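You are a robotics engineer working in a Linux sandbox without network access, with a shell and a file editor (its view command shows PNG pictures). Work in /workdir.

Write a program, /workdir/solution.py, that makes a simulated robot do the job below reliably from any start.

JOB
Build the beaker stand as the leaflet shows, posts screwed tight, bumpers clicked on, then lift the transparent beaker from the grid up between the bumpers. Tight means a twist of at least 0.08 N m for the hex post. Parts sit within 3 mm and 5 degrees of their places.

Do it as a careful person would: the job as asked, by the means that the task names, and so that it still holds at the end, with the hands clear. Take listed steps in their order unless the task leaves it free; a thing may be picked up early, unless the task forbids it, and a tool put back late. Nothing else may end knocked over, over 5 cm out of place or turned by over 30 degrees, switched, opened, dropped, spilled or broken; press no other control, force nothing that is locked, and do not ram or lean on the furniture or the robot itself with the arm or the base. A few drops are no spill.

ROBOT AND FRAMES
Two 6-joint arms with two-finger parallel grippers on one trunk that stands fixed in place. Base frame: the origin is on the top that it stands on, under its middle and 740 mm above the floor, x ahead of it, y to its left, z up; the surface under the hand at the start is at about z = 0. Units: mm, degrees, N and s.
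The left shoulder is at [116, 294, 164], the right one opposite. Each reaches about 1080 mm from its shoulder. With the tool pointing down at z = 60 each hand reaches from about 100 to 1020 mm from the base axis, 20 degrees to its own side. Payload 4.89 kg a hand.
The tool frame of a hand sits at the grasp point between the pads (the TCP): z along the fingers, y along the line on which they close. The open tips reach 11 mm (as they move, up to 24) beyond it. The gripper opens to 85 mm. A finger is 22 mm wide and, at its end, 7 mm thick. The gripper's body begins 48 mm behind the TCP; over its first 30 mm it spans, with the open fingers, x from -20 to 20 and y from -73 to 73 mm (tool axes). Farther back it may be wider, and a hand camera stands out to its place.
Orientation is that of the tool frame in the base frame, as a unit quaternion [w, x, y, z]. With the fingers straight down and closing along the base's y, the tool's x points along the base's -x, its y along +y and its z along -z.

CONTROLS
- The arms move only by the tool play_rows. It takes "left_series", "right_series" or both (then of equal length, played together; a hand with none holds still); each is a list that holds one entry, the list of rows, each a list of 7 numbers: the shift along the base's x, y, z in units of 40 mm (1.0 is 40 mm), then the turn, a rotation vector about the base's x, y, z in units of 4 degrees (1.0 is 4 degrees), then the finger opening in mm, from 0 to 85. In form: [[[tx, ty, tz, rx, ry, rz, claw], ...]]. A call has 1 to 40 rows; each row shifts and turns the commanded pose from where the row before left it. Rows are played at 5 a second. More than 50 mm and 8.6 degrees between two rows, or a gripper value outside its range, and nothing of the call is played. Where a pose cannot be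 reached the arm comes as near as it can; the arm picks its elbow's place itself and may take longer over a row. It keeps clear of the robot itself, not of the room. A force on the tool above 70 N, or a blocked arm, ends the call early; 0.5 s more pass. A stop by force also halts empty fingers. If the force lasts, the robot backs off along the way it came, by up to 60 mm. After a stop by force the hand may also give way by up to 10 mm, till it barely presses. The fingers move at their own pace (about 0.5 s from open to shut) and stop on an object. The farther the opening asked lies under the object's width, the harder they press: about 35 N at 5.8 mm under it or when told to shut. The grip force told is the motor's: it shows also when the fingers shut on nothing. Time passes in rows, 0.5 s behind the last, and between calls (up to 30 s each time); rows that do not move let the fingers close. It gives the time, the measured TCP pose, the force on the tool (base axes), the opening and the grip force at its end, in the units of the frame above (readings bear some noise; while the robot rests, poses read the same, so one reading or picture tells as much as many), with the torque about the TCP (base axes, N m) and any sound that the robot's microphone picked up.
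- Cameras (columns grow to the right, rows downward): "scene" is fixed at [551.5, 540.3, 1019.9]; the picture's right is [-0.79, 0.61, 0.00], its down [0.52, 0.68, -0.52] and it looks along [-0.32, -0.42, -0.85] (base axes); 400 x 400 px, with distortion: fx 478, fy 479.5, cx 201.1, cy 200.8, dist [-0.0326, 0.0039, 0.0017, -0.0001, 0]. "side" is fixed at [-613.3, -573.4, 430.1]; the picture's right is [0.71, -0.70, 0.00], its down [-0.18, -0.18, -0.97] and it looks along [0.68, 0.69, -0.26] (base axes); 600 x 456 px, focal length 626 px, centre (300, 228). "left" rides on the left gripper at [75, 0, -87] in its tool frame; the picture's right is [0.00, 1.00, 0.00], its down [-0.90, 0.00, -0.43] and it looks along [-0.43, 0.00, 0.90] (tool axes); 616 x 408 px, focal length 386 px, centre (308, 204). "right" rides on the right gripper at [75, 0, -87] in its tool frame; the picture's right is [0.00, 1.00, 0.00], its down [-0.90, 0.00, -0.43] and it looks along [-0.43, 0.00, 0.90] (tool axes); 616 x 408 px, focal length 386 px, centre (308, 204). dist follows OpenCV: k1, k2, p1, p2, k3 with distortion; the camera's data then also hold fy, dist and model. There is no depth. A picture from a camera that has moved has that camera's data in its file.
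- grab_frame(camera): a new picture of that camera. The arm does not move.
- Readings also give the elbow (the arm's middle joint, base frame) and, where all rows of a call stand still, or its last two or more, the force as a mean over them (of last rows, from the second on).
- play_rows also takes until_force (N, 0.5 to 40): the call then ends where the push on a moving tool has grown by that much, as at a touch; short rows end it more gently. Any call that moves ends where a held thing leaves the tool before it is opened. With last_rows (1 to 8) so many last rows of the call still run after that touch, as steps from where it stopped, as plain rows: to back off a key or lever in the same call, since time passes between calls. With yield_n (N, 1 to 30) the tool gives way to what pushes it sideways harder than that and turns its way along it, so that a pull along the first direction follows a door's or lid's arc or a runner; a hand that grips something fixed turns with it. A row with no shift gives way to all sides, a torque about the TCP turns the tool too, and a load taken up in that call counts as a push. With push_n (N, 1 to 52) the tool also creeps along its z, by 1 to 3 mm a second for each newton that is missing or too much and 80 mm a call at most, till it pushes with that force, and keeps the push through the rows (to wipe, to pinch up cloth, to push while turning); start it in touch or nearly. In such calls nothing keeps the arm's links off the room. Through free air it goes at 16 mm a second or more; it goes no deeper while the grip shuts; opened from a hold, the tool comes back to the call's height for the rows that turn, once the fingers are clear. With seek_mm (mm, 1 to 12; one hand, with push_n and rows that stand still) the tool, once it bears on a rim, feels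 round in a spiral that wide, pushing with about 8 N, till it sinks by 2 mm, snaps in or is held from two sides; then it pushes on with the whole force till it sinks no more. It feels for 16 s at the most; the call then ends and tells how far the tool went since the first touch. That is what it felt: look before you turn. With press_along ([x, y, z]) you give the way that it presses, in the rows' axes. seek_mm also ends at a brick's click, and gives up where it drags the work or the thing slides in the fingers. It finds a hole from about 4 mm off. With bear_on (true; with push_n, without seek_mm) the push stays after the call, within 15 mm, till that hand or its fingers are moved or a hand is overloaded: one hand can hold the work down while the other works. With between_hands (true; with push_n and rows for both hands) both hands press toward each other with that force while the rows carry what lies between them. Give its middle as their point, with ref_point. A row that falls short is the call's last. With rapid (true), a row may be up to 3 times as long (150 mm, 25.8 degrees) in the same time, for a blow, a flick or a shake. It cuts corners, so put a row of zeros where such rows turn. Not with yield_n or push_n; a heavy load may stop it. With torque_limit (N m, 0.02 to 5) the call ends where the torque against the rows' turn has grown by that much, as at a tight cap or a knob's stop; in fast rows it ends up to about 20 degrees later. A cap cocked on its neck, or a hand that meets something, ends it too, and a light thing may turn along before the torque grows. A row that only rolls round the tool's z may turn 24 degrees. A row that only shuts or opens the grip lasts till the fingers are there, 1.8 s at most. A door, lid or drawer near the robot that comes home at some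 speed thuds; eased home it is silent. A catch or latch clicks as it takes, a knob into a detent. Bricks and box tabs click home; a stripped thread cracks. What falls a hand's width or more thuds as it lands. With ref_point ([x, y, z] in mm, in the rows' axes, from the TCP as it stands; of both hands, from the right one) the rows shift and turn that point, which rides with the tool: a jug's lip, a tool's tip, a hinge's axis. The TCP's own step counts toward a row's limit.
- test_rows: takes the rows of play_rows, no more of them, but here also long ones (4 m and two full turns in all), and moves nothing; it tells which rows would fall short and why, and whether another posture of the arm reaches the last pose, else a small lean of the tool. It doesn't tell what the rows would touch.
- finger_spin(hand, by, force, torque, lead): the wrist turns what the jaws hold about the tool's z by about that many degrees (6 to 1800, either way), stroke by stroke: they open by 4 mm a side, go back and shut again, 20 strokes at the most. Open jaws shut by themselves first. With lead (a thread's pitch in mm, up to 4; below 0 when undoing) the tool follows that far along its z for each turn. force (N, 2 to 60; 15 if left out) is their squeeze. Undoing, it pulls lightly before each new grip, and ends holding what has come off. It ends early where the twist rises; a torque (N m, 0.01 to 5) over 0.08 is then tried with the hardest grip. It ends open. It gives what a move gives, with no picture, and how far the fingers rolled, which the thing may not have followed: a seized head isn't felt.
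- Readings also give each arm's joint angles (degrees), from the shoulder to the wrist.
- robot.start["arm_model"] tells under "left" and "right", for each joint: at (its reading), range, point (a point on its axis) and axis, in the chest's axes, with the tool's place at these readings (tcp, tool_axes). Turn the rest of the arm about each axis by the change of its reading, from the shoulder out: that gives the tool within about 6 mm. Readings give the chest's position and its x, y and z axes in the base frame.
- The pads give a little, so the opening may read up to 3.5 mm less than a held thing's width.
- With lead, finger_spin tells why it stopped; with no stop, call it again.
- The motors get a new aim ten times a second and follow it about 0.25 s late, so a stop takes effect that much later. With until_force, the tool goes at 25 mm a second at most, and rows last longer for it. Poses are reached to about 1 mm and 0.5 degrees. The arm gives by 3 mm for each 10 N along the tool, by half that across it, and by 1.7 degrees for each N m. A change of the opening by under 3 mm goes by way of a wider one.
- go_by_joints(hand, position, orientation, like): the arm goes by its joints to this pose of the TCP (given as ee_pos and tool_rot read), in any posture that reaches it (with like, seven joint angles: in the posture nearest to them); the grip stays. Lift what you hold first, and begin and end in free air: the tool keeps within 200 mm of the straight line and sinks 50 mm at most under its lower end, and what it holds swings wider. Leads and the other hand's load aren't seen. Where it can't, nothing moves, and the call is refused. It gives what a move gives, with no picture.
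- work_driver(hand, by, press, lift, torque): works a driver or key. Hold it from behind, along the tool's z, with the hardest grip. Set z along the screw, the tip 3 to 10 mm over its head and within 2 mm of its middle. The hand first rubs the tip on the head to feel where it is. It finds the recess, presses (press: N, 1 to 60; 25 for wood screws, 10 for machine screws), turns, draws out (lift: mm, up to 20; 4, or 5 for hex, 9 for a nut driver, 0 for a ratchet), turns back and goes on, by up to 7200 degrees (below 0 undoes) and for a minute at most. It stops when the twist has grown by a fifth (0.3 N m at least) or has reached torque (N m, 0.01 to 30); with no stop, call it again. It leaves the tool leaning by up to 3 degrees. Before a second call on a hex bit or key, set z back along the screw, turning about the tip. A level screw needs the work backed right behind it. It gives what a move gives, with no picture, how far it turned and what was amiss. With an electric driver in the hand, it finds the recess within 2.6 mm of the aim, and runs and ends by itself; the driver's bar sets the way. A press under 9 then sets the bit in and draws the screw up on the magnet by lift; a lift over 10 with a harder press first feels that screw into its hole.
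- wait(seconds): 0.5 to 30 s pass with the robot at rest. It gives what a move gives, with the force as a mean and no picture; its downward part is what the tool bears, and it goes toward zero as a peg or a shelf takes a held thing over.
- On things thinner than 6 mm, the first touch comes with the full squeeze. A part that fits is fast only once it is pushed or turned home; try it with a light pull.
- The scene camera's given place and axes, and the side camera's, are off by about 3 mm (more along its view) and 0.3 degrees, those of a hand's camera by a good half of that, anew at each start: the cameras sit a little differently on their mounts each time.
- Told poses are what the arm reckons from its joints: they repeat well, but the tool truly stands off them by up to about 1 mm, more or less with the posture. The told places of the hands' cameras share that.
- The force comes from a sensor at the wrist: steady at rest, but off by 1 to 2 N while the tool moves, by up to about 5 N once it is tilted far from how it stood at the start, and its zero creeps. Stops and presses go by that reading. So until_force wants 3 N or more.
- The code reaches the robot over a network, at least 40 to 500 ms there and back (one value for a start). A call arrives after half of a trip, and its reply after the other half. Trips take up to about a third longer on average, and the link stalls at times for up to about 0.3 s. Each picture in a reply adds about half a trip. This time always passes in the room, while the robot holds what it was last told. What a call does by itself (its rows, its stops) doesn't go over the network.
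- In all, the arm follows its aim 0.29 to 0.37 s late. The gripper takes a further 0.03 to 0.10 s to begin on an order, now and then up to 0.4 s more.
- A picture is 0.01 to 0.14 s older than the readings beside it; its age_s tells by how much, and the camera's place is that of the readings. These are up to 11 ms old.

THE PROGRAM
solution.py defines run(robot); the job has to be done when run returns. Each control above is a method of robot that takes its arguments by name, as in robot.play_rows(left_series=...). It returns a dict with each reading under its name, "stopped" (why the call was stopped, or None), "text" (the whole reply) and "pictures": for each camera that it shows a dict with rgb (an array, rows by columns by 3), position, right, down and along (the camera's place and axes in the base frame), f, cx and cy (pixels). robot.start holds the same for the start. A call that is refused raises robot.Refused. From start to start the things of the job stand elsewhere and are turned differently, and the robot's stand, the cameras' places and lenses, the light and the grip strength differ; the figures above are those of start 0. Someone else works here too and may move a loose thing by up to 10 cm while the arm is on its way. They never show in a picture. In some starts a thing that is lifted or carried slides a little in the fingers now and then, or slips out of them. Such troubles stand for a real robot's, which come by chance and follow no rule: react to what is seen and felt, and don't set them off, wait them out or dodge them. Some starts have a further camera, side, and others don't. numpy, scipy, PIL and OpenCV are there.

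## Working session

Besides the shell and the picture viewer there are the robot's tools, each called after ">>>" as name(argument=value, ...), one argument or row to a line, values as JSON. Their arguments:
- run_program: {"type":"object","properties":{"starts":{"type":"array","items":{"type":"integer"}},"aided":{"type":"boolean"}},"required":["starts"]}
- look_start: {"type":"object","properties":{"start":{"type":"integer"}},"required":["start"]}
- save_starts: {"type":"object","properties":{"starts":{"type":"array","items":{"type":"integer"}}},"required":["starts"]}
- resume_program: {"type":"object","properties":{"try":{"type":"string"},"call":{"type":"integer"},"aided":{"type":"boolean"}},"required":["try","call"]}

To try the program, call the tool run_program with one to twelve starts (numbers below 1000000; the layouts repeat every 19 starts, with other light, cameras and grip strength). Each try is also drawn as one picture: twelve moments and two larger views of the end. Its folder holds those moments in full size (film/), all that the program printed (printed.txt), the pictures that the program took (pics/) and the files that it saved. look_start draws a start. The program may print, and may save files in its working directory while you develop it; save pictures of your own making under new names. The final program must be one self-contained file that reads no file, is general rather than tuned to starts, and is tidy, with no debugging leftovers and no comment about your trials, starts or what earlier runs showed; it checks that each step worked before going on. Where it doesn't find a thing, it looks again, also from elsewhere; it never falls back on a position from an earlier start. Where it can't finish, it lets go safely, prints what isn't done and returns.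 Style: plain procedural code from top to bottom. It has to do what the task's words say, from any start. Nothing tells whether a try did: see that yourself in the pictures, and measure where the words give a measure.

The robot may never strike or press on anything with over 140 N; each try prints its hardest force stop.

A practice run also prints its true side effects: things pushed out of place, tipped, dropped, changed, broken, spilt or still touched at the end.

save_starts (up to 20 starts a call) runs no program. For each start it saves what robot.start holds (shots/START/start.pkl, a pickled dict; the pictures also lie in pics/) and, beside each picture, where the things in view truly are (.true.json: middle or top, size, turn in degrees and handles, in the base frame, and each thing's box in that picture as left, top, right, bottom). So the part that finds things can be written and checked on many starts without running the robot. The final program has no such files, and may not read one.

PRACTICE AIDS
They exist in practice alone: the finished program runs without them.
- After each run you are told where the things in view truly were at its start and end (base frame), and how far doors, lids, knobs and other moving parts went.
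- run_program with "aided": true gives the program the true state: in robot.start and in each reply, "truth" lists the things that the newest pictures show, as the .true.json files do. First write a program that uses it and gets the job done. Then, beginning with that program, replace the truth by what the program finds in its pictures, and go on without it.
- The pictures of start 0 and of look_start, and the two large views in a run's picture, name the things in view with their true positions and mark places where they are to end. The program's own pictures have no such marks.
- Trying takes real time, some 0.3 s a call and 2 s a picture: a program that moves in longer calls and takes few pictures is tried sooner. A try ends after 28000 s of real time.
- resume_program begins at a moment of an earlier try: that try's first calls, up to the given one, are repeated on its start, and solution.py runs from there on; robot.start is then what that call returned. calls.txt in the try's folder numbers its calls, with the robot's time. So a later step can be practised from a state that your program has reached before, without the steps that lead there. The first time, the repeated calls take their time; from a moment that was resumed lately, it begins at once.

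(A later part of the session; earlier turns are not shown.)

```bash
cd /workdir && cat src/a_base.py src/b_motion.py src/c_view.py
```

```text
"""Builds the beaker stand of the leaflet and lifts the beaker onto it.

Lengths are in mm and angles in degrees. A frame or pose is a pair (origin, rotation matrix).
A part is a dict with its kind, its frame and the score of the sighting. The frame of a post,
spacer, bumper or beaker sits under the middle of its foot; that of a deck on its top face.
"""
import cv2
import numpy as np
from scipy.optimize import least_squares
from scipy.spatial import cKDTree
from scipy.spatial.transform import Rotation

HANDS = ("left", "right")
OTHER = {"left": "right", "right": "left"}
SIDE = {"left": 1, "right": -1}
UP = np.array([0.0, 0.0, 1.0])
DOWN = np.diag([-1.0, 1.0, -1.0])
CAMERA_AT = np.array([75.0, 0.0, -87.0])
CAMERA_LEAN = 25.5
OPEN = 85.0

PITCH = 12.7
PLATE_TOP = 12.7
PLATE_NODES = np.array([(i, j) for i in range(-6, 7) for j in range(-15, 7)])
DECK_NODES = np.array([(i, j) for i in range(-5, 6) for j in range(-5, 6)
                       if (abs(i), abs(j)) != (4, 4)])
CORNERS = 4 * PITCH * np.array([(1, -1), (1, 1), (-1, -1), (-1, 1)])
PINS = 41.9 * np.array([(1, 0), (0, 1), (0, -1), (-1, 0)])
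MIDDLE = np.zeros((1, 2))

# The leaflet's steps in their order: where the parts go on the stand and how high above the base
# plate, the turns they may have there, and the height of the stud, pin or rim they pass on the way.
STEPS = {
    "hex post": dict(places=CORNERS, height=0.0, turns=range(30, 390, 60), peg=12.0),
    "plain deck": dict(places=MIDDLE, height=63.0, turns=(0, 180), peg=16.0),
    "spacer": dict(places=CORNERS, height=63.0, turns=range(0, 360, 15), peg=13.0),
    "pinned deck": dict(places=MIDDLE, height=126.0, turns=(0, 180), peg=9.0),
    "bumper": dict(places=PINS, height=127.8, turns=range(0, 360, 15), peg=11.5),
    "beaker": dict(places=MIDDLE, height=126.0, turns=(45,), peg=23.0),
}
SMALL = ("hex post", "spacer", "bumper")
DECKS = ("plain deck", "pinned deck")

readings = {}                                       # the robot's latest readings
mount = {hand: np.zeros(6) for hand in HANDS}       # each hand camera's mounting error
stand = {}                                          # the stand's frame, as each hand reckons it
table = {}                                          # its bare spots and the fixed things on it
loose, fitted = [], []                              # the parts lying about and those built in
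jaws = {hand: OPEN for hand in HANDS}               # the opening last asked of each hand
held = {}                                           # the part in each hand, in the tool's frame


class Trouble(Exception):
    """A step that did not work out."""


# ---------------------------------------------------------------- geometry

def unit(v):
    v = np.asarray(v, float)
    return v / np.maximum(np.linalg.norm(v, axis=-1, keepdims=True), 1e-9)


def turn(vector):
    return Rotation.from_rotvec(np.array(vector, float), degrees=True).as_matrix()


def turn_vector(matrix):
    return Rotation.from_matrix(matrix).as_rotvec(degrees=True)


def yawed(angle):
    return turn([0, 0, angle])


def heading(v):
    return np.degrees(np.arctan2(v[1], v[0]))


def wrapped(angle, period=360):
    return (angle + period / 2) % period - period / 2


def tilt(axis):
    return np.degrees(np.arccos(np.clip(axis[2], -1, 1)))


def swing(axis):
    """The rotation vector that takes the vertical to this axis."""
    return unit(np.cross(UP, axis)) * tilt(axis)


def lean_and_yaw(rot):
    lean = swing(-rot[:, 2])
    return lean, heading((turn(-lean) @ rot @ DOWN)[:, 0])


def at_height(point, z):
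    return np.array([point[0], point[1], z], float)


def apart(first, second):
    """The level distance between two points."""
    return np.hypot(first[0] - second[0], first[1] - second[1])


def lifted(xy, z=0.0):
    xy = np.asarray(xy, float)
    return np.concatenate([xy, np.full(xy.shape[:-1] + (1,), z)], axis=-1)


def mesh(*ranges):
    return np.stack(np.meshgrid(*ranges, indexing="ij"), axis=-1)


def grid(*ranges):
    return mesh(*ranges).reshape(-1, len(ranges))


def placed(frame, points):
    """Points given in a frame, in the base frame."""
    return frame[0] + np.asarray(points, float) @ frame[1].T


def within(frame, points):
    return (np.asarray(points, float) - frame[0]) @ frame[1]


def joined(outer, inner):
    """A frame that is given in the outer frame, in the base frame."""
    return placed(outer, inner[0]), outer[1] @ inner[1]


def inverse(frame):
    return -frame[0] @ frame[1], frame[1].T


def raised(pose, by):
    return pose[0] + by * UP, pose[1]


def backed(pose, by):
    return pose[0] - by * pose[1][:, 2], pose[1]


# ------------------------------------------------------------------ motion

def noted(reply):
    readings.update(reply)
    return reply


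def tool(hand):
    w, x, y, z = readings[hand + "_tool_rot"]
    return np.array(readings[hand + "_ee_pos"], float), Rotation.from_quat([x, y, z, w]).as_matrix()


def arm_normal(hand, position, rot):
    """The level direction to the left of the plane in which the arm bends at this pose."""
    wrist = position - 242 * rot[:, 2] - readings["arm_model"][hand]["point"][0]
    offset = np.degrees(np.arcsin(min(1, 127 / np.hypot(wrist[0], wrist[1]))))
    return yawed(heading(wrist) + SIDE[hand] * offset)[:, 1]


def wrist_roll(hand, position, rot):
    """About what the last joint reads at this pose."""
    across = arm_normal(hand, position, rot) @ rot
    return SIDE[hand] * np.degrees(np.arctan2(-across[0], across[1]))


def poses_between(hand, start, end, step, degrees):
    """Poses along a straight line, turning the way that the wrist's range allows."""
    (lean0, yaw0), (lean1, yaw1) = lean_and_yaw(start[1]), lean_and_yaw(end[1])
    shift = end[0] - start[0]
    roll = SIDE[hand] * (wrist_roll(hand, *end) - wrist_roll(hand, *start))
    spin = roll + wrapped(yaw1 - yaw0 - roll)
    angle = np.hypot(spin, np.linalg.norm(lean1 - lean0))
    count = max(1, int(np.ceil(max(np.linalg.norm(shift) / step, angle / degrees))))
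    return [(start[0] + shift * s, turn(lean0 + (lean1 - lean0) * s) @ yawed(yaw0 + spin * s) @ DOWN)
            for s in np.linspace(0, 1, count + 1)]


def still(hand, count):
    return [[0.0] * 6 + [float(jaws[hand])]] * count


def rows_through(hand, poses, step, degrees):
    """The rows that take the tool through these poses, with a halt at each."""
    rows = []
    for start, end in zip([tool(hand)] + poses, poses):
        way = poses_between(hand, start, end, step, degrees)
        rows += [[*((b[0] - a[0]) / 40).tolist(), *(turn_vector(b[1] @ a[1].T) / 4).tolist(), float(jaws[hand])]
                 for a, b in zip(way, way[1:])] + still(hand, 1)
    return rows


def play(robot, hand, rows, **options):
    """Plays the rows and makes sure that the hand has not lost what it holds."""
    for first in range(0, len(rows), 40):
        reply = noted(robot.play_rows(**{hand + "_series": [rows[first:first + 40]]}, **options))
        if hand in held and reply[hand + "_opening"] < 0.6 * held[hand]["width"]:
            raise Trouble(f"the {held[hand]['kind']} slipped out of the fingers")
        if reply["stopped"]:
            break
    return reply


def set_jaws(robot, hand, opening):
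    """Opens or shuts the fingers and returns the opening that they come to."""
    jaws[hand] = opening
    return play(robot, hand, still(hand, 3))[hand + "_opening"]


def move(robot, hand, poses, step=40.0, degrees=8.0, **options):
    reply = play(robot, hand, rows_through(hand, poses, step, degrees), **options)
    if np.linalg.norm(tool(hand)[0] - poses[-1][0]) > 4:
        raise Trouble(f"the {hand} hand stopped short: {reply['stopped'] or 'out of reach'}")


def in_reach(robot, hand, poses):
    reply = robot.test_rows(**{hand + "_series": [rows_through(hand, poses, 200, 40)]})
    return "every row is in reach" in reply["text"]


def camera_pose(target, distance, yaw, lean=0.0):
    """The tool pose whose camera looks at the target, leaning forward by that much."""
    rot = yawed(yaw) @ turn([0, CAMERA_LEAN - lean, 0]) @ DOWN
    along = rot @ turn([0, -CAMERA_LEAN, 0]) @ UP
    return np.asarray(target, float) - distance * along - rot @ CAMERA_AT, rot


# ---------------------------------------------------------------- pictures

def mounted(view, error):
    """The view with its camera's place corrected by a mounting error (mm, degrees)."""
    eye, axes = view["told"]
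    return dict(view, eye=eye + error[:3] @ axes, axes=turn(error[3:]) @ axes)


def view_of(hand, reply):
    picture = reply["pictures"][hand]
    axes = Rotation.from_matrix([picture[name] for name in ("right", "down", "along")]).as_matrix()
    view = dict(hand=hand, rgb=np.asarray(picture["rgb"], np.float32), f=picture["f"],
                centre=np.array([picture["cx"], picture["cy"]]) - 0.5,
                told=(np.array(picture["position"], float), axes))
    return mounted(view, mount[hand])


def look(robot, hand):
    return with_edges(view_of(hand, noted(robot.grab_frame(camera=hand))), readings[hand + "_opening"])


def project(view, points):
    local = (np.asarray(points) - view["eye"]) @ view["axes"].T
    return view["centre"] + view["f"] * local[..., :2] / np.maximum(local[..., 2:], 1e-3)


def sample(image, pixels):
    """The image's values at these pixels; zero outside."""
    flat = np.asarray(pixels, np.float32).reshape(-1, 2)
    padded = np.zeros((-(-len(flat) // 1024) * 1024, 2), np.float32)
    padded[:len(flat)] = np.clip(flat, -5, 5000)
    values = cv2.remap(image, padded.reshape(-1, 1024, 2), None, cv2.INTER_LINEAR)
    values = values.reshape(len(padded), -1)[:len(flat)]
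    return values.reshape(np.shape(pixels)[:-1] + image.shape[2:])


# ------------------------------------------------------- perforated plates

def dark_holes(view, frame, reach):
    """Middles (mm, in the frame's plane) of the hole-sized dark spots around its origin."""
    steps = np.arange(-reach, reach, 0.5)
    pixels = project(view, placed(frame, lifted(mesh(steps, steps))))
    grey = cv2.GaussianBlur(sample(view["rgb"].mean(axis=2), pixels), (0, 0), 1.0)
    ground = cv2.morphologyEx(grey, cv2.MORPH_CLOSE, np.ones((15, 15), np.uint8))
    dark = (ground - grey) / (ground + 8)
    blob = cv2.GaussianBlur(dark, (0, 0), 3.0) - cv2.GaussianBlur(dark, (0, 0), 7.0)
    peaks = np.argwhere((blob == cv2.dilate(blob, np.ones((13, 13), np.uint8))) & (blob > 0.03))
    window = mesh(np.arange(-7, 8), np.arange(-7, 8))
    holes = []
    for i, j in peaks[((peaks >= 7) & (peaks < len(steps) - 7)).all(axis=1)]:
        patch = dark[i - 7:i + 8, j - 7:j + 8]
        weight = np.clip(patch / patch.max() - 0.3, 0, 0.4)
        middle = (weight[..., None] * window).sum(axis=(0, 1)) / weight.sum()
        holes.append(((i, j) + middle) * 0.5 - reach)
    return np.reshape(holes, (-1, 2))


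def grown_lattice(holes, seed, steps):
    """Indices and whole-number coordinates of the holes in one lattice with the seed."""
    coords = (holes - holes[seed]) @ np.linalg.inv(steps)
    members = np.array([seed])
    for radius in (1.5, 2.3, 3.2, 4.5, 6, 8, 11, 15, 20, 26):
        nodes = np.round(coords)
        near = np.flatnonzero((np.abs(coords - nodes).max(axis=1) < 0.11)
                              & (np.linalg.norm(nodes, axis=1) < radius))
        company = cKDTree(nodes[near]).query_ball_point(nodes[near], 1.5, return_length=True)
        members = near[company >= 4]
        if len(members) < 5:
            break
        mapping, _ = cv2.findHomography(holes[members], nodes[members])
        if mapping is None:
            break
        coords = cv2.perspectiveTransform(holes[None], mapping)[0]
    return members, np.round(coords[members])


def fitted_frame(view, frame, points, pixels):
    """The frame near this one in which these points show at these pixels."""
    def moved(x):
        return frame[0] + x[:3], turn(x[3:]) @ frame[1]

    def misfit(x):
        return (project(view, placed(moved(x), points)) - pixels).ravel()

    return moved(least_squares(misfit, np.zeros(6), loss="soft_l1", f_scale=0.4).x)


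def lattices(view, frame, reach):
    """The hole lattices near the frame's plane, largest first: frame, nodes and pixels of each."""
    holes = dark_holes(view, frame, reach)
    if len(holes) < 16:
        return []
    distance, index = cKDTree(holes).query(holes, 5)
    offsets = holes[index[:, 1:]] - holes[:, None]
    seeds = ((np.abs(distance[:, 1:] - PITCH) < 3).all(axis=1)
             & (np.linalg.norm(offsets.sum(axis=1), axis=1) < 1.2))
    found = []
    while seeds.any():
        seed = np.argmax(seeds)
        seeds[seed] = False
        first = offsets[seed, 0]
        second = offsets[seed, np.argmax(offsets[seed] @ [-first[1], first[0]])]
        if abs(unit(first) @ unit(second)) > 0.25:
            continue
        members, nodes = grown_lattice(holes, seed, np.array([first, second]))
        if len(members) < 16:
            continue
        seeds[members] = False
        pixels = project(view, placed(frame, lifted(holes[members])))
        guess = placed(frame, lifted(holes[seed])), frame[1] @ yawed(heading(first))
        found.append((fitted_frame(view, guess, lifted(nodes * PITCH), pixels), nodes, pixels))
    return sorted(found, key=lambda lattice: -len(lattice[1]))


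def matched_holes(view, frame, nodes, reach):
    """The holes of a plate that lies within half a pitch of the frame: points and pixels."""
    points, pixels = np.zeros((0, 3)), np.zeros((0, 2))
    for own, own_nodes, own_pixels in lattices(view, frame, reach):
        local = within(frame, placed(own, lifted(own_nodes * PITCH)))
        whole = np.round(local[:, :2] / PITCH)
        good = ((cKDTree(nodes).query(whole)[0] == 0) & (np.abs(local[:, 2]) < 8)
                & (np.abs(local[:, :2] - whole * PITCH).max(axis=1) < 5.5))
        if good.mean() > 0.8:
            points = np.vstack([points, lifted(whole[good] * PITCH)])
            pixels = np.vstack([pixels, own_pixels[good]])
    return points, pixels


def plate_in(view, near):
    """The frame of the stand, from the base plate's rows of holes and its end with the studs."""
    for (origin, rot), nodes, _ in lattices(view, (at_height(near, PLATE_TOP), np.eye(3)), 330):
        if tilt(rot[:, 2]) > 4 or abs(origin[2] - PLATE_TOP) > 10:
            continue
        frame = origin, yawed(wrapped(heading(rot[:, 0]), 90))
        whole = np.round(within(frame, placed((origin, rot), lifted(nodes * PITCH)))[:, :2] / PITCH)
        rows, columns = [values[counts >= 4] for values, counts in
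                         (np.unique(whole[:, k], return_counts=True) for k in (0, 1))]
        if len(rows) and len(columns) > 12 and np.ptp(rows) == 12:
            middle = placed(frame, lifted(PITCH * np.array([rows.min() + 6, columns.max() - 6])))
            return middle, frame[1]
    return None


def calibrate(hand, views, frame):
    """Fits the hand camera's mounting error and the stand's frame to views of the base plate."""
    seen = [(view, *matched_holes(view, frame, PLATE_NODES, 200)) for view in views]
    seen = [item for item in seen if len(item[1]) >= 30]
    if len(seen) < 3:
        raise Trouble("the base plate does not show well enough")

    def plate(x):
        return frame[0] + x[6:9], yawed(x[9]) @ frame[1]

    def misfit(x):
        errors = [(project(mounted(view, x[:6]), placed(plate(x), points)) - pixels).ravel()
                  / np.sqrt(len(points)) / 0.6 for view, points, pixels in seen]
        return np.concatenate(errors + [x[:3] / 2, x[3:6] / 0.2, [(plate(x)[0][2] - PLATE_TOP) / 0.7]])

    x = least_squares(misfit, np.zeros(10)).x
    mount[hand], stand[hand] = x[:6], plate(x)
```

```bash
cd /workdir && cat src/d_outline.py src/e_parts.py
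```

```text
# ---------------------------------------------------------------- outlines

def tip_reach(opening):
    """How far the finger tips reach beyond the TCP."""
    return np.sqrt(57.15 ** 2 - (opening / 2 - 4.9) ** 2) - 32


def finger_sections(opening):
    """Cross-sections of one finger from its tip back: z, half width in x, least and most y."""
    tip, inner = tip_reach(opening), opening / 2
    outer = 62 + opening * 11 / 85
    return [(tip, 11, inner, inner + 7), (tip - 17, 11, inner, inner + 9),
            (tip - 37, 14, inner, inner + 23), (tip - 48, 16, inner + 1, inner + 33),
            (-48, 20, 6 + inner / 2, outer - 4), (-78, 20, 0, outer)]


def unhidden(view, opening):
    """1 where the fingers leave the camera's view free."""
    mask = np.ones(view["rgb"].shape[:2], np.uint8)
    in_tool = dict(view, eye=CAMERA_AT, axes=(turn([0, -CAMERA_LEAN, 0]) @ yawed(90)).T)
    in_tool = mounted(dict(in_tool, told=(in_tool["eye"], in_tool["axes"])), mount[view["hand"]])
    sections = finger_sections(opening)
    for side in (-1, 1):
        for pair in zip(sections, sections[1:]):
            corners = [(x, side * y, z) for z, half, *ys in pair for x in (-half, half) for y in ys]
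            pixels = np.round(project(in_tool, corners)).astype(np.int32)
            cv2.fillConvexPoly(mask, cv2.convexHull(pixels), 0)
    return cv2.erode(mask, np.ones((5, 5), np.uint8), borderValue=0).astype(np.float32)


def with_edges(view, opening):
    """Adds the edge directions (as doubled angles, sharp and spread out) and the colour maps."""
    logs = np.log(cv2.GaussianBlur(view["rgb"], (0, 0), 0.8) + 12)
    dx, dy = (cv2.Sobel(logs, -1, k, 1 - k, scale=0.125) for k in (1, 0))
    doubled = np.dstack([(dx * dx - dy * dy).mean(axis=2), 2 * (dx * dy).mean(axis=2)])
    energy = (dx * dx + dy * dy).mean(axis=2)
    floor = max(0.008 ** 2, 6 * np.percentile(energy, 30))
    edges = doubled / (floor + cv2.dilate(energy, np.ones((3, 3), np.uint8)))[..., None]
    edges *= (energy / (cv2.dilate(energy, np.ones((3, 3), np.uint8)) + 1e-12))[..., None] ** 0.5
    free = unhidden(view, opening)
    red, green, blue = np.moveaxis(logs, 2, 0)
    table = np.clip((green - (red + blue) / 2 - 0.13) / 0.08, 0, 1) * np.clip((green - red - 0.08) / 0.08, 0, 1)
    brass = np.clip(((red + green) / 2 - blue - 0.3) / 0.2, 0, 1) * np.clip((red - green + 0.25) / 0.1, 0, 1)
    navy = np.clip((blue - red - 0.35) / 0.2, 0, 1) * np.clip((blue - green - 0.12) / 0.15, 0, 1)
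    steel = (1 - table) * (1 - brass) * (1 - navy)
    dark = steel * np.clip((np.percentile(green, 70) - green - 0.15) / 0.2, 0, 1)
    colours = dict(table=table, brass=brass, navy=navy, steel=steel, dark=dark)
    return dict(view, sharp=np.dstack([edges, free]),
                soft=np.dstack([2 * cv2.GaussianBlur(edges, (0, 0), 1.5), free]),
                colours={name: np.dstack([share * free, free]) for name, share in colours.items()})


def pieces(start, end, normals, section):
    """An edge cut into short pieces: middle, extent, the normals of its two faces and the
    section of the outline that it counts for."""
    start, end = np.array(start, float), np.array(end, float)
    count = max(1, round(np.linalg.norm(end - start) / 5))
    return [[start + (end - start) * (k + 0.5) / count, (end - start) / count, *normals, (section, 0, 0)]
            for k in range(count)]


def round_outline(profile):
    """Edges of a turned body, given as (height, radius, section), for an eye on its x side."""
    edges, slopes = [], [(-1.0, 0.0)]
    for (h0, r0, _), (h1, r1, section) in zip(profile, profile[1:]):
        slopes.append(unit([r0 - r1, h1 - h0]))
        if h1 > h0:
            for side in (-1, 1):
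                edges += pieces((0, side * r0, h0), (0, side * r1, h1), [(1, 0, 0)] * 2,
                                SIDES if h0 == 0 else section)
    slopes.append((1.0, 0.0))
    for (height, radius, section), below, above in zip(profile, slopes, slopes[1:]):
        if below[0] > above[0] + 0.1 or (height > 0 and below[0] == -1):
            continue
        count, smooth = max(8, round(radius * 1.8)), np.dot(below, above) > 0.75
        for angle in (np.arange(count) + 0.5) * 360 / count:
            out, along = yawed(angle).T[:2]
            edges.append([radius * out + height * UP, along * radius * 2 * np.pi / count,
                          below[0] * UP + below[1] * out, above[0] * UP + above[1] * out,
                          (section, smooth, 0)])
    return np.array(edges)


def hexagon_outline(flats, height):
    edges = []
    for angle in range(0, 360, 60):
        face, next_face = yawed(angle)[:, 0], yawed(angle + 60)[:, 0]
        first, second = (yawed(angle + k)[:, 0] * flats / np.sqrt(3) for k in (-30, 30))
        edges += pieces(first, second, [face, -UP], FOOT)
        edges += pieces(first + height * UP, second + height * UP, [face, UP], SHOULDER)
        edges += pieces(second, second + height * UP, [face, next_face], SIDES)
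    return np.array(edges)


SIDES, FOOT, SHOULDER, TIP = range(4)
STUD = [(60, 4, TIP), (73, 4, TIP), (76, 2.8, TIP)]
KINDS = {
    "hex post": dict(colour="steel", width=19.0, radius=10.2, body=60.0, length=76.0,
                     rough=round_outline([(0, 10.2, FOOT), (60, 10.2, SHOULDER)] + STUD),
                     round=round_outline(STUD), facets=hexagon_outline(19.0, 60.0)),
    "spacer": dict(colour="brass", width=18.0, radius=9.0, body=60.0, length=69.0,
                   round=round_outline([(0, 9, FOOT), (60, 9, SHOULDER), (60, 4, TIP), (65, 4, TIP),
                                        (69, 2.2, TIP)])),
    "bumper": dict(colour="navy", width=16.5, radius=8.2, body=16.5, length=21.0,
                   round=round_outline([(0, 8.2, FOOT), (16.5, 8.2, SHOULDER), (21, 5.2, TIP)])),
    "handle": dict(colour="dark", width=16.0, radius=8.0, body=43.0, length=43.0,
                   round=round_outline([(0, 8, FOOT), (43, 8, SHOULDER)])),
}


def edge_sums(view, edges, origins, rots, layer):
    """For each pose and section of the edges: how much the picture bears out, and how much shows."""
    origins = ((origins - view["eye"]) @ view["axes"].T).astype(np.float32)
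    rots = (view["axes"] @ rots).astype(np.float32)
    middle, extent, first, second = (np.moveaxis(rots @ edges[:, k].T.astype(np.float32), 1, 0)
                                     for k in range(4))
    middle += origins.T[..., None]
    first, second = (first * middle).sum(axis=0) < 0, (second * middle).sum(axis=0) < 0
    facing = np.where(edges[:, 4, 1] > 0, first ^ second, first | second)
    depth = np.maximum(middle[2], 1)
    x, y = middle[:2] / depth
    dx, dy = extent[0] - x * extent[2], extent[1] - y * extent[2]
    square = dx * dx + dy * dy + 1e-9
    seen = sample(view[layer], np.stack([x, y], axis=-1) * view["f"] + view["centre"])
    weight = np.sqrt(square) * facing * seen[..., 2]
    agreement = ((dy * dy - dx * dx) * seen[..., 0] - 2 * dx * dy * seen[..., 1]) / square
    sections = (edges[:, 4, :1] == np.arange(4)).astype(np.float32)
    return np.array([(agreement * weight) @ sections, weight @ sections])


def outline_sums(view, kind, origins, rots, layer):
    shape = KINDS[kind]
    axis = rots[:, :, 2]
    across = unit(np.cross(axis, view["eye"] - origins) + 1e-6)
    facing = np.stack([np.cross(across, axis), across, axis], axis=2)
    if layer == "soft" and "rough" in shape:
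        return edge_sums(view, shape["rough"], origins, facing, layer)
    sums = edge_sums(view, shape["round"], origins, facing, layer)
    if "facets" in shape:
        sums += edge_sums(view, shape["facets"], origins, rots, layer)
    return sums


def shown(view, points):
    """Whether the points lie in the picture and clear of the fingers."""
    return sample(view["sharp"], project(view, points))[..., 2] > 0.5


def outline_match(views, kind, origins, rots, layer="sharp"):
    """How well the views bear out all sections of the part's outline, for each pose."""
    total = np.zeros((2, len(origins), 4))
    middles = origins + rots[:, :, 2] * KINDS[kind]["length"] / 2
    for view in views:
        some = shown(view, middles) | shown(view, origins)
        if some.any():
            total[:, some] += outline_sums(view, kind, origins[some], rots[some], layer)
    overall = total[0].sum(axis=1) / (total[1].sum(axis=1) + KINDS[kind]["length"])
    shares = (total[0] + 6 * overall[:, None]) / (total[1] + 12)
    return np.exp(np.log(np.maximum(shares, -0.05) + 0.1).mean(axis=1)) - 0.1


def colour_match(views, kind, origins, axes):
    """The share of the part's axis that shows in its colour, for each pose."""
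    shape = KINDS[kind]
    points = origins[:, None] + axes[:, None] * shape["body"] * np.array([0.2, 0.55, 0.9])[:, None]
    total = sum(sample(view["colours"][shape["colour"]], project(view, points)).sum(axis=1)
                for view in views)
    return total[:, 0] / (total[:, 1] + 0.5)


def best_pose(score, frame, spread, pivot=0.0, rounds=10, count=150):
    """Climbs to the best scoring frame nearby by random search. The spread is a matrix whose
    rows are typical changes: a shift in mm and a turn in degrees about a point on the z axis."""
    chance = np.random.default_rng(0)
    middle, scatter = np.zeros(len(spread)), np.eye(len(spread))
    best = middle
    for _ in range(rounds):
        tries = middle + chance.standard_normal((count, len(spread))) @ scatter
        tries[0] = best
        change = tries @ spread
        rots = Rotation.from_rotvec(change[:, 3:], degrees=True).as_matrix() @ frame[1]
        origins = frame[0] + change[:, :3] + pivot * (frame[1][:, 2] - rots[:, :, 2])
        scores = score(origins, rots)
        order = np.argsort(-scores)
        elite, best = tries[order[:count // 8]], tries[order[0]]
        spreading = 0.7 * np.atleast_2d(np.cov(elite.T)) + 0.3 * scatter.T @ scatter
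        middle, scatter = elite.mean(axis=0), np.linalg.cholesky(spreading).T
    return (origins[order[0]], rots[order[0]]), scores[order[0]]


# ---------------------------------------------------- finding the small parts

def middle_of(part):
    return placed(part["frame"], UP * KINDS[part["kind"]]["length"] / 2)


def is_upright(part):
    return tilt(part["frame"][1][:, 2]) < 12


def along_axes(axes):
    """Rotations whose z lies along these axes and whose y is level."""
    level = unit(np.cross(UP, axes) + [0, 1e-6, 0])
    return np.stack([np.cross(level, axes), level, axes], axis=-1)


def upright_guesses(views, kind, spots, floors):
    origins = np.vstack([lifted(spots, z) for z in floors])
    origins = origins[colour_match(views, kind, origins, UP[None]) > 0.5]
    return origins, np.tile(np.eye(3), (len(origins), 1, 1))


def tumbled_guesses(views, kind, spots, floors):
    """Poses of a short part on its side or head wherever its colour shows."""
    shape = KINDS[kind]
    middles = np.vstack([lifted(spots, z + shape["radius"]) for z in floors])
    middles = middles[colour_match(views, kind, middles, 0 * UP[None]) > 0.8]
    axes = np.array([yawed(angle)[:, 0] for angle in range(0, 360, 20)] + [-UP])
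    origins = middles[:, None] - axes * shape["length"] / 2
    return origins.reshape(-1, 3), np.tile(along_axes(axes), (len(middles), 1, 1))


def lying_guesses(views, kind, spots, floors):
    """Poses of a post that lies or leans beside a straight line in a picture."""
    shape, area = KINDS[kind], cKDTree(spots)
    heights = [(z + 9, z + 9) for z in floors] + [(12, 20), (20, 12), (12, 28), (28, 12)]
    origins, axes = [np.zeros((0, 3))], [np.zeros((0, 3))]
    for view in views:
        grey = (view["rgb"][..., 0] ** 0.7 * 5).astype(np.uint8)
        lines = cv2.createLineSegmentDetector().detect(grey)[0]
        if lines is None:
            continue
        pixels = lines.reshape(-1, 2, 2)
        rays = lifted((pixels - view["centre"]) / view["f"], 1.0) @ view["axes"]
        for zs in heights:
            ends = view["eye"] + rays * ((zs - view["eye"][2]) / np.minimum(rays[..., 2], -0.1))[..., None]
            length = np.linalg.norm(ends[:, 1] - ends[:, 0], axis=1)
            ends = ends[(length > 25) & (length < 75) & (area.query(ends.mean(axis=1)[:, :2])[0] < 15)]
            middle, axis = ends.mean(axis=1), unit(ends[:, 1] - ends[:, 0])
            across = unit(np.cross(axis, middle - view["eye"]))
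            for side, slide, sense in grid((-1, 1), (-12, -6, 0, 6, 12), (-1, 1)):
                origins.append(middle + side * shape["radius"] * across
                               + axis * (slide - sense * shape["body"] / 2))
                axes.append(sense * axis)
    origins, axes = np.vstack(origins), np.vstack(axes)
    good = (colour_match(views, kind, origins, axes) > 0.5) & (np.abs(axes[:, 2]) < 0.5)
    return origins[good], along_axes(axes[good])


def refined(views, kind, frame, reach=2.0):
    """The part whose outline fits the views best near this frame, with its score."""
    shape, axis = KINDS[kind], frame[1][:, 2]
    spread = np.hstack([np.eye(3) * reach, np.zeros((3, 3))])
    if abs(axis[2]) < 0.98:
        spread = np.vstack([spread, np.hstack([np.zeros((2, 3)), frame[1].T[:2] * 2 * reach])])
    pivot = shape["length"] / 2
    frame, _ = best_pose(lambda o, r: outline_match(views, kind, o, r, "soft"), frame, spread, pivot, 6, 100)
    spread = spread * 0.6 / reach
    if "facets" in shape:
        rots = np.array([frame[1] @ yawed(angle) for angle in range(0, 60, 3)])
        frame = frame[0], rots[np.argmax(outline_match(views, kind, np.tile(frame[0], (20, 1)), rots))]
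        spread = np.vstack([spread, [0, 0, 0, *(4 * frame[1][:, 2])]])
    frame, score = best_pose(lambda o, r: outline_match(views, kind, o, r), frame, spread, pivot)
    colour = colour_match(views, kind, frame[0][None], frame[1][None, :, 2])[0]
    return dict(kind=kind, frame=frame, score=score * min(1.0, colour / 0.6))


def best_of(views, kind, guesses, count):
    """The parts that the most promising of the guessed poses lead to."""
    origins, rots = guesses
    scores = np.concatenate([np.zeros(0)] + [
        outline_match(views, kind, origins[k:k + 4000], rots[k:k + 4000], "soft")
        for k in range(0, len(origins), 4000)])
    middles = origins + rots[:, :, 2] * KINDS[kind]["length"] / 2
    parts = []
    while len(parts) < count and (scores > 0.1).any():
        k = np.argmax(scores)
        parts.append(refined(views, kind, (origins[k], rots[k])))
        scores[(np.linalg.norm(middles - middles[k], axis=1) < 14) & (rots[:, :, 2] @ rots[k, :, 2] > 0.5)] = 0
    return parts


def axis_points(part, count=7):
    return placed(part["frame"], np.linspace(0.1, 0.9, count)[:, None] * UP * KINDS[part["kind"]]["length"])


def distinct(parts):
    """The best of those parts that take up the same room, best first."""
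    kept = []
    for part in sorted(parts, key=lambda part: -part["score"]):
        if all(cKDTree(axis_points(other)).query(axis_points(part))[0].min() > 14 for other in kept):
            kept.append(part)
    return kept


def find_parts(views, kind, spots, floors, count):
    fallen = tumbled_guesses if kind == "bumper" else lying_guesses
    return distinct(best_of(views, kind, upright_guesses(views, kind, spots, floors), count)
                    + best_of(views, kind, fallen(views, kind, spots, floors), 2 * count))
```

```bash
cd /workdir && cat src/f_deck.py src/g_beaker.py src/h_room.py
```

```text
# --------------------------------------------------------- finding the decks

DECK_HALF, DECK_THICK, TAB_THICK, TAB_HALF, TAB_HIGH = 69.85, 3.0, 3.0, 35.5, 14.5


def deck_edges():
    """The edges of a deck: its rim and round holes, its square holes, its tabs on the x sides."""
    rim, holes, tabs = [], [], []
    for quarter in range(4):
        rot = yawed(90 * quarter)
        rim += pieces(rot @ [DECK_HALF, -DECK_HALF, 0], rot @ [DECK_HALF, DECK_HALF, 0], [UP, UP], SIDES)
        for angle in range(0, 360, 30):
            out, along = yawed(angle).T[:2]
            rim.append([lifted(CORNERS[quarter]) + 4.6 * out, 2.4 * along, UP, UP, (FOOT, 0, 0)])
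        out, along = rot.T[:2]
        for middle in lifted(DECK_NODES * PITCH) + 2.3 * out:
            holes.append([middle, 4 * along, UP, UP, (SHOULDER, 0, 0)])
            holes.append([middle - DECK_THICK * UP, 4 * along, -out, -out, (SHOULDER, 0, 0)])
    for side in (-1, 1):
        for x, face in ((DECK_HALF - TAB_THICK, -1), (DECK_HALF, 1)):
            normal = (side * face, 0, 0)
            tabs += pieces((side * x, -TAB_HALF, TAB_HIGH), (side * x, TAB_HALF, TAB_HIGH), [UP, normal], SIDES)
            for y in (-TAB_HALF, TAB_HALF):
                tabs += pieces((side * x, y, 0), (side * x, y, TAB_HIGH), [normal, (0, y, 0)], FOOT)
    return np.array(rim), np.array(rim + holes), np.array(tabs)


DECK_RIM, DECK_FACE, DECK_TABS = deck_edges()


def edge_share(views, edges, frame):
    total = sum(edge_sums(view, edges, frame[0][None], frame[1][None], "soft") for view in views)[:, 0, :2]
    return (total[0] / (total[1] + 10)).mean()


def deck_match(views, origins, rots, layer):
    total = np.zeros((2, len(origins), 4))
    for view in views:
        if shown(view, placed((origins[0], rots[0]), lifted(CORNERS))).any():
            total += edge_sums(view, DECK_FACE, origins, rots, layer)
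    shares = (total[0] / (total[1] + 10))[:, :3]
    return np.exp(np.log(np.maximum(shares, -0.05) + 0.1).mean(axis=1)) - 0.1


def decks_in(view, near, reach):
    """The frames of the decks near this frame; which sides have the tabs is left open."""
    decks = []
    for frame, nodes, pixels in lattices(view, near, reach):
        if len(nodes) < 25:
            continue
        middles = grid(*(np.arange(nodes[:, k].max() - 7, nodes[:, k].min() + 8) for k in (0, 1)))
        inside = [(np.abs(nodes - middle) <= 5).all(axis=1) for middle in middles]
        rated = [(edge_share([view], DECK_RIM, (placed(frame, lifted(middle * PITCH)), frame[1]))
                  - 0.02 * (~own).sum(), k) for k, (middle, own) in enumerate(zip(middles, inside))
                 if own.mean() > 0.9]
        if rated and max(rated)[0] > 0.12:
            k = max(rated)[1]
            own = nodes - middles[k]
            square = cKDTree(DECK_NODES).query(own)[0] == 0
            guess = placed(frame, lifted(middles[k] * PITCH)), frame[1]
            decks.append(fitted_frame(view, guess, lifted(own[square] * PITCH), pixels[square]))
    return decks


def with_tabs(views, frame):
    """Which of the two decks it is, and its frame with the x axis toward a tab."""
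    frames = [frame, (frame[0], frame[1] @ yawed(90))]
    points = grid((-68.5, 68.5), (-25, -10, 10, 25), (8, 14))
    navy = [sum(sample(view["colours"]["navy"], project(view, placed(each, points))).sum(axis=0)
                for view in views) for each in frames]
    navy = [blue / (seen + 1) for blue, seen in navy]
    if max(navy) > 0.3:
        return dict(kind="pinned deck", frame=frames[np.argmax(navy)])
    return dict(kind="plain deck", frame=max(frames, key=lambda each: edge_share(views, DECK_TABS, each)))


def find_decks(views, middle, reach, heights):
    frames = [frame for view in views for z in heights for frame in
              decks_in(view, (at_height(view["eye"] if reach > 330 else middle, z), np.eye(3)), min(reach, 330))]
    frames.sort(key=lambda frame: -deck_match(views, frame[0][None], frame[1][None], "soft")[0])
    decks = []
    for frame in frames:
        if all(np.linalg.norm(frame[0] - deck["frame"][0]) > 45 for deck in decks):
            frame, score = best_pose(lambda o, r: deck_match(views, o, r, "sharp"), frame, np.eye(6) * 0.4, 0, 8, 80)
            decks.append(dict(with_tabs(views, frame), score=score))
    return decks


# -------------------------------------------------------- finding the beaker

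def rim_edges():
    """The lip of the beaker, whose foot is the origin and whose spout points along x."""
    edges = []
    for radius, section in ((38.0, SIDES), (34.8, FOOT)):
        for angle in range(45, 320, 6):
            out, along = yawed(angle).T[:2]
            edges.append([radius * out + 81 * UP, 4 * along, UP, UP, (section, 0, 0)])
    return np.array(edges)


BEAKER_RIM, HANDLE_FOOT = rim_edges(), np.array([-65.0, 0.0, 34.0])


def beaker_match(views, origins, rots, layer):
    total = sum(edge_sums(view, BEAKER_RIM, origins, rots, layer) for view in views).sum(axis=2)
    handle = outline_match(views, "handle", origins + rots @ HANDLE_FOOT, rots, layer)
    return np.sqrt(np.maximum(total[0] / (total[1] + 100), 0) * np.maximum(handle, 0))


def find_beaker(views, spots, floors):
    """The likeliest beaker, from its dark handle and the lip beside it, as a list of one or none."""
    guesses = upright_guesses(views, "handle", spots, np.add(floors, HANDLE_FOOT[2]))
    rots = np.array([yawed(angle) for angle in np.arange(0, 360, 1.5)])
    spread = np.diag([1.0, 1.0, 1.0, 0, 0, 1.0])[[0, 1, 2, 5]]
    found = []
    for handle in best_of(views, "handle", guesses, 8):
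        origins = handle["frame"][0] - rots @ HANDLE_FOOT
        k = np.argmax(beaker_match(views, origins, rots, "soft"))
        frame, _ = best_pose(lambda o, r: beaker_match(views, o, r, "soft"), (origins[k], rots[k]), spread)
        frame, score = best_pose(lambda o, r: beaker_match(views, o, r, "sharp"), frame, spread / 2)
        found.append(dict(kind="beaker", frame=frame, score=score))
    return sorted(found, key=lambda beaker: -beaker["score"])[:1]


# ------------------------------------------------------- room for the hands

def drum(radius, low, high, step=5.0):
    """Points on the side and the top of an upright cylinder."""
    def ring(r):
        angles = np.linspace(0, 2 * np.pi, int(2 * np.pi * r / step) + 1, endpoint=False)
        return r * np.column_stack([np.cos(angles), np.sin(angles)])

    side = [lifted(ring(radius), z) for z in np.linspace(low, high, int((high - low) / step) + 2)]
    return np.vstack(side + [lifted(ring(r), high) for r in np.arange(0, radius - 1, step)])


def block(*spans, step=6.0):
    return grid(*(np.linspace(low, high, int(np.ceil((high - low) / step)) + 1) for low, high in spans))


# Level faces are drawn this much too low, since finger tips may come closer to them.
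FLOOR_GRACE = 3.0
DECK_BULK = np.vstack([block((-70, 70), (-70, 70), (-FLOOR_GRACE, -FLOOR_GRACE))]
                      + [block((x, x), (-TAB_HALF, TAB_HALF), (0, TAB_HIGH)) for x in (-68.5, 68.5)])
BULK = {
    "hex post": np.vstack([drum(10.5, 0, 60), drum(4, 60, 76)]),
    "spacer": np.vstack([drum(9, 0, 60), drum(4, 60, 69)]),
    "bumper": drum(8.2, 0, 21),
    "plain deck": DECK_BULK,
    "pinned deck": np.vstack([DECK_BULK] + [drum(3, 0, 13) + pin for pin in lifted(PINS)]),
    "beaker": np.vstack([drum(39, 0, 82), drum(10, 0, 48) + HANDLE_FOOT]),
}
PLATE_BULK = np.vstack([block((-83, 83), (-197, 83), (-FLOOR_GRACE, -FLOOR_GRACE)),
                        block((-33, 33), (-195, -130), (0, 18))]
                       + [drum(3, 0, 12) + corner for corner in lifted(CORNERS)])
ROBOT_BULK = np.vstack([drum(52, 0, 100, 8), drum(28, 100, 500, 12)]
                       + [drum(82, 0, 240, 12) + (60, y, 0) for y in (-420, 420)])


def bulk(part):
    return placed(part["frame"], BULK[part["kind"]])


def obstacles(but=None):
    """Points on all that is known to stand on the table."""
    plate = [placed(frame, PLATE_BULK) for frame in stand.values()][:1]
    return np.vstack([ROBOT_BULK, table.get("fixed", ROBOT_BULK[:1])] + plate
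                     + [bulk(part) for part in loose + fitted if part is not but])


def outside(*excesses):
    """The distance to a box or cylinder, from how far a point exceeds each of its bounds."""
    return np.sqrt(sum(np.maximum(each, 0) ** 2 for each in excesses)) + np.minimum(np.max(excesses, axis=0), 0)


def hand_gap(hand, pose, opening, points):
    """How near the fingers, gripper, camera and wrist come to the points and to the table."""
    depths, halves, _, outers = np.array(finger_sections(opening)[::-1]).T
    wrist = pose[0] - 242 * pose[1][:, 2]
    across = arm_normal(hand, *pose)
    bend = wrist - 100 * unit(np.cross(pose[1][:, 2], across))
    balls = [(placed(pose, (80, 0, -97)), 30), (placed(pose, (45, 0, -120)), 28),
             (wrist, 58), (bend, 58), (bend + SIDE[hand] * 127 * across, 62)]
    lowest = min(placed(pose, grid((-11, 11), (-outers[-1], outers[-1]), depths[-1:]))[:, 2].min(),
                 *(middle[2] - radius for middle, radius in balls))
    points = points[points[:, 2] > lowest - 30]
    x, y, z = within(pose, points[np.linalg.norm(points - pose[0], axis=1) < 190]).T
    jaws = outside(np.abs(x) - np.interp(z, depths, halves), np.abs(y) - np.interp(z, depths, outers),
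                   np.maximum(z - depths[-1], depths[0] - z))
    body = outside(np.hypot(x, y) - 40, z - depths[0])
    gaps = [np.linalg.norm(points[points[:, 2] > middle[2] - radius - 30] - middle, axis=1).min(initial=99) - radius
            if (points[:, 2] > middle[2] - radius - 30).any() else 30 for middle, radius in balls]
    return min(lowest + FLOOR_GRACE, jaws.min(initial=30), body.min(initial=30), *gaps)


def way_gap(hand, poses, opening, points, tree):
    """How near the hand and its load come to the points, and to the height of loose parts."""
    gap = 30.0
    for start, end in zip(poses, poses[1:]):
        for pose in poses_between(hand, start, end, 25, 12):
            gap = min(gap, hand_gap(hand, pose, opening, points))
            lowest = placed(pose, 25 * UP)[2]
            if hand in held:
                load = placed(joined(pose, held[hand]["frame"]), BULK[held[hand]["kind"]][::3])
                gap = min(gap, tree.query(load, distance_upper_bound=30)[0].min())
                lowest = min(lowest, load[:, 2].min())
            if apart(start[0], end[0]) > 20:
                gap = min(gap, lowest - 80)
    return gap


def route(hand, end, opening):
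    """The lowest way up, across and down to the pose that keeps clear of everything."""
    start, points = tool(hand), obstacles()
    tree, best = cKDTree(points), (-np.inf, None)
    for z in np.arange(0, 300, 25) + max(start[0][2], end[0][2]):
        first, last = (at_height(start[0], z), start[1]), (at_height(end[0], z), end[1])
        middle = at_height(stand[hand][0] if hand in stand else start[0], z)
        for via in ([], [(last[0], first[1])], [(first[0], last[1])], [(middle, first[1]), (middle, last[1])]):
            way = [first, *via, last]
            if all(abs(wrist_roll(hand, *pose)) < 170 for pose in via):
                gap = way_gap(hand, way, opening, points, tree)
                if gap >= 18:
                    return way + [end]
                best = max(best, (gap - z / 100 - len(via) / 10, way + [end]), key=lambda option: option[0])
        if z > 400:
            break
    return best[1]


def travel(robot, hand, end, opening=0.0):
    way = route(hand, end, max(opening, readings[hand + "_opening"]))
    jaws[hand] = opening
    move(robot, hand, way, *((15, 4) if hand in held and held[hand]["kind"] not in SMALL else (40, 8)))


def park(robot, hand):
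    pose = np.array([380.0, SIDE[hand] * 600, 380.0]), DOWN
    if np.linalg.norm(tool(hand)[0] - pose[0]) > 10:
        move(robot, hand, [raised(tool(hand), max(0, 380 - tool(hand)[0][2])), pose])


def best_hold(robot, hand, options, openings, points):
    """Of the options (pose, cost), the pose that the hand can come down to and rise from with
    the most room; None if there is none."""
    rated = []
    for pose, cost in options:
        roll = wrist_roll(hand, *pose)
        if abs(roll) < 165:
            near = points[np.linalg.norm(points - pose[0], axis=1) < 420]
            gap = min(hand_gap(hand, pose, opening, near) for opening in openings)
            if gap > 3:
                gap = min(gap, *(hand_gap(hand, raised(pose, by), openings[0], near) for by in (25, 50, 80)))
            if gap > 3:
                rated.append((min(gap, 14) - cost - abs(roll) / 100, pose))
    rated.sort(key=lambda option: -option[0])
    return next((pose for _, pose in rated[:12] if in_reach(robot, hand, [raised(pose, 90), pose])), None)
```

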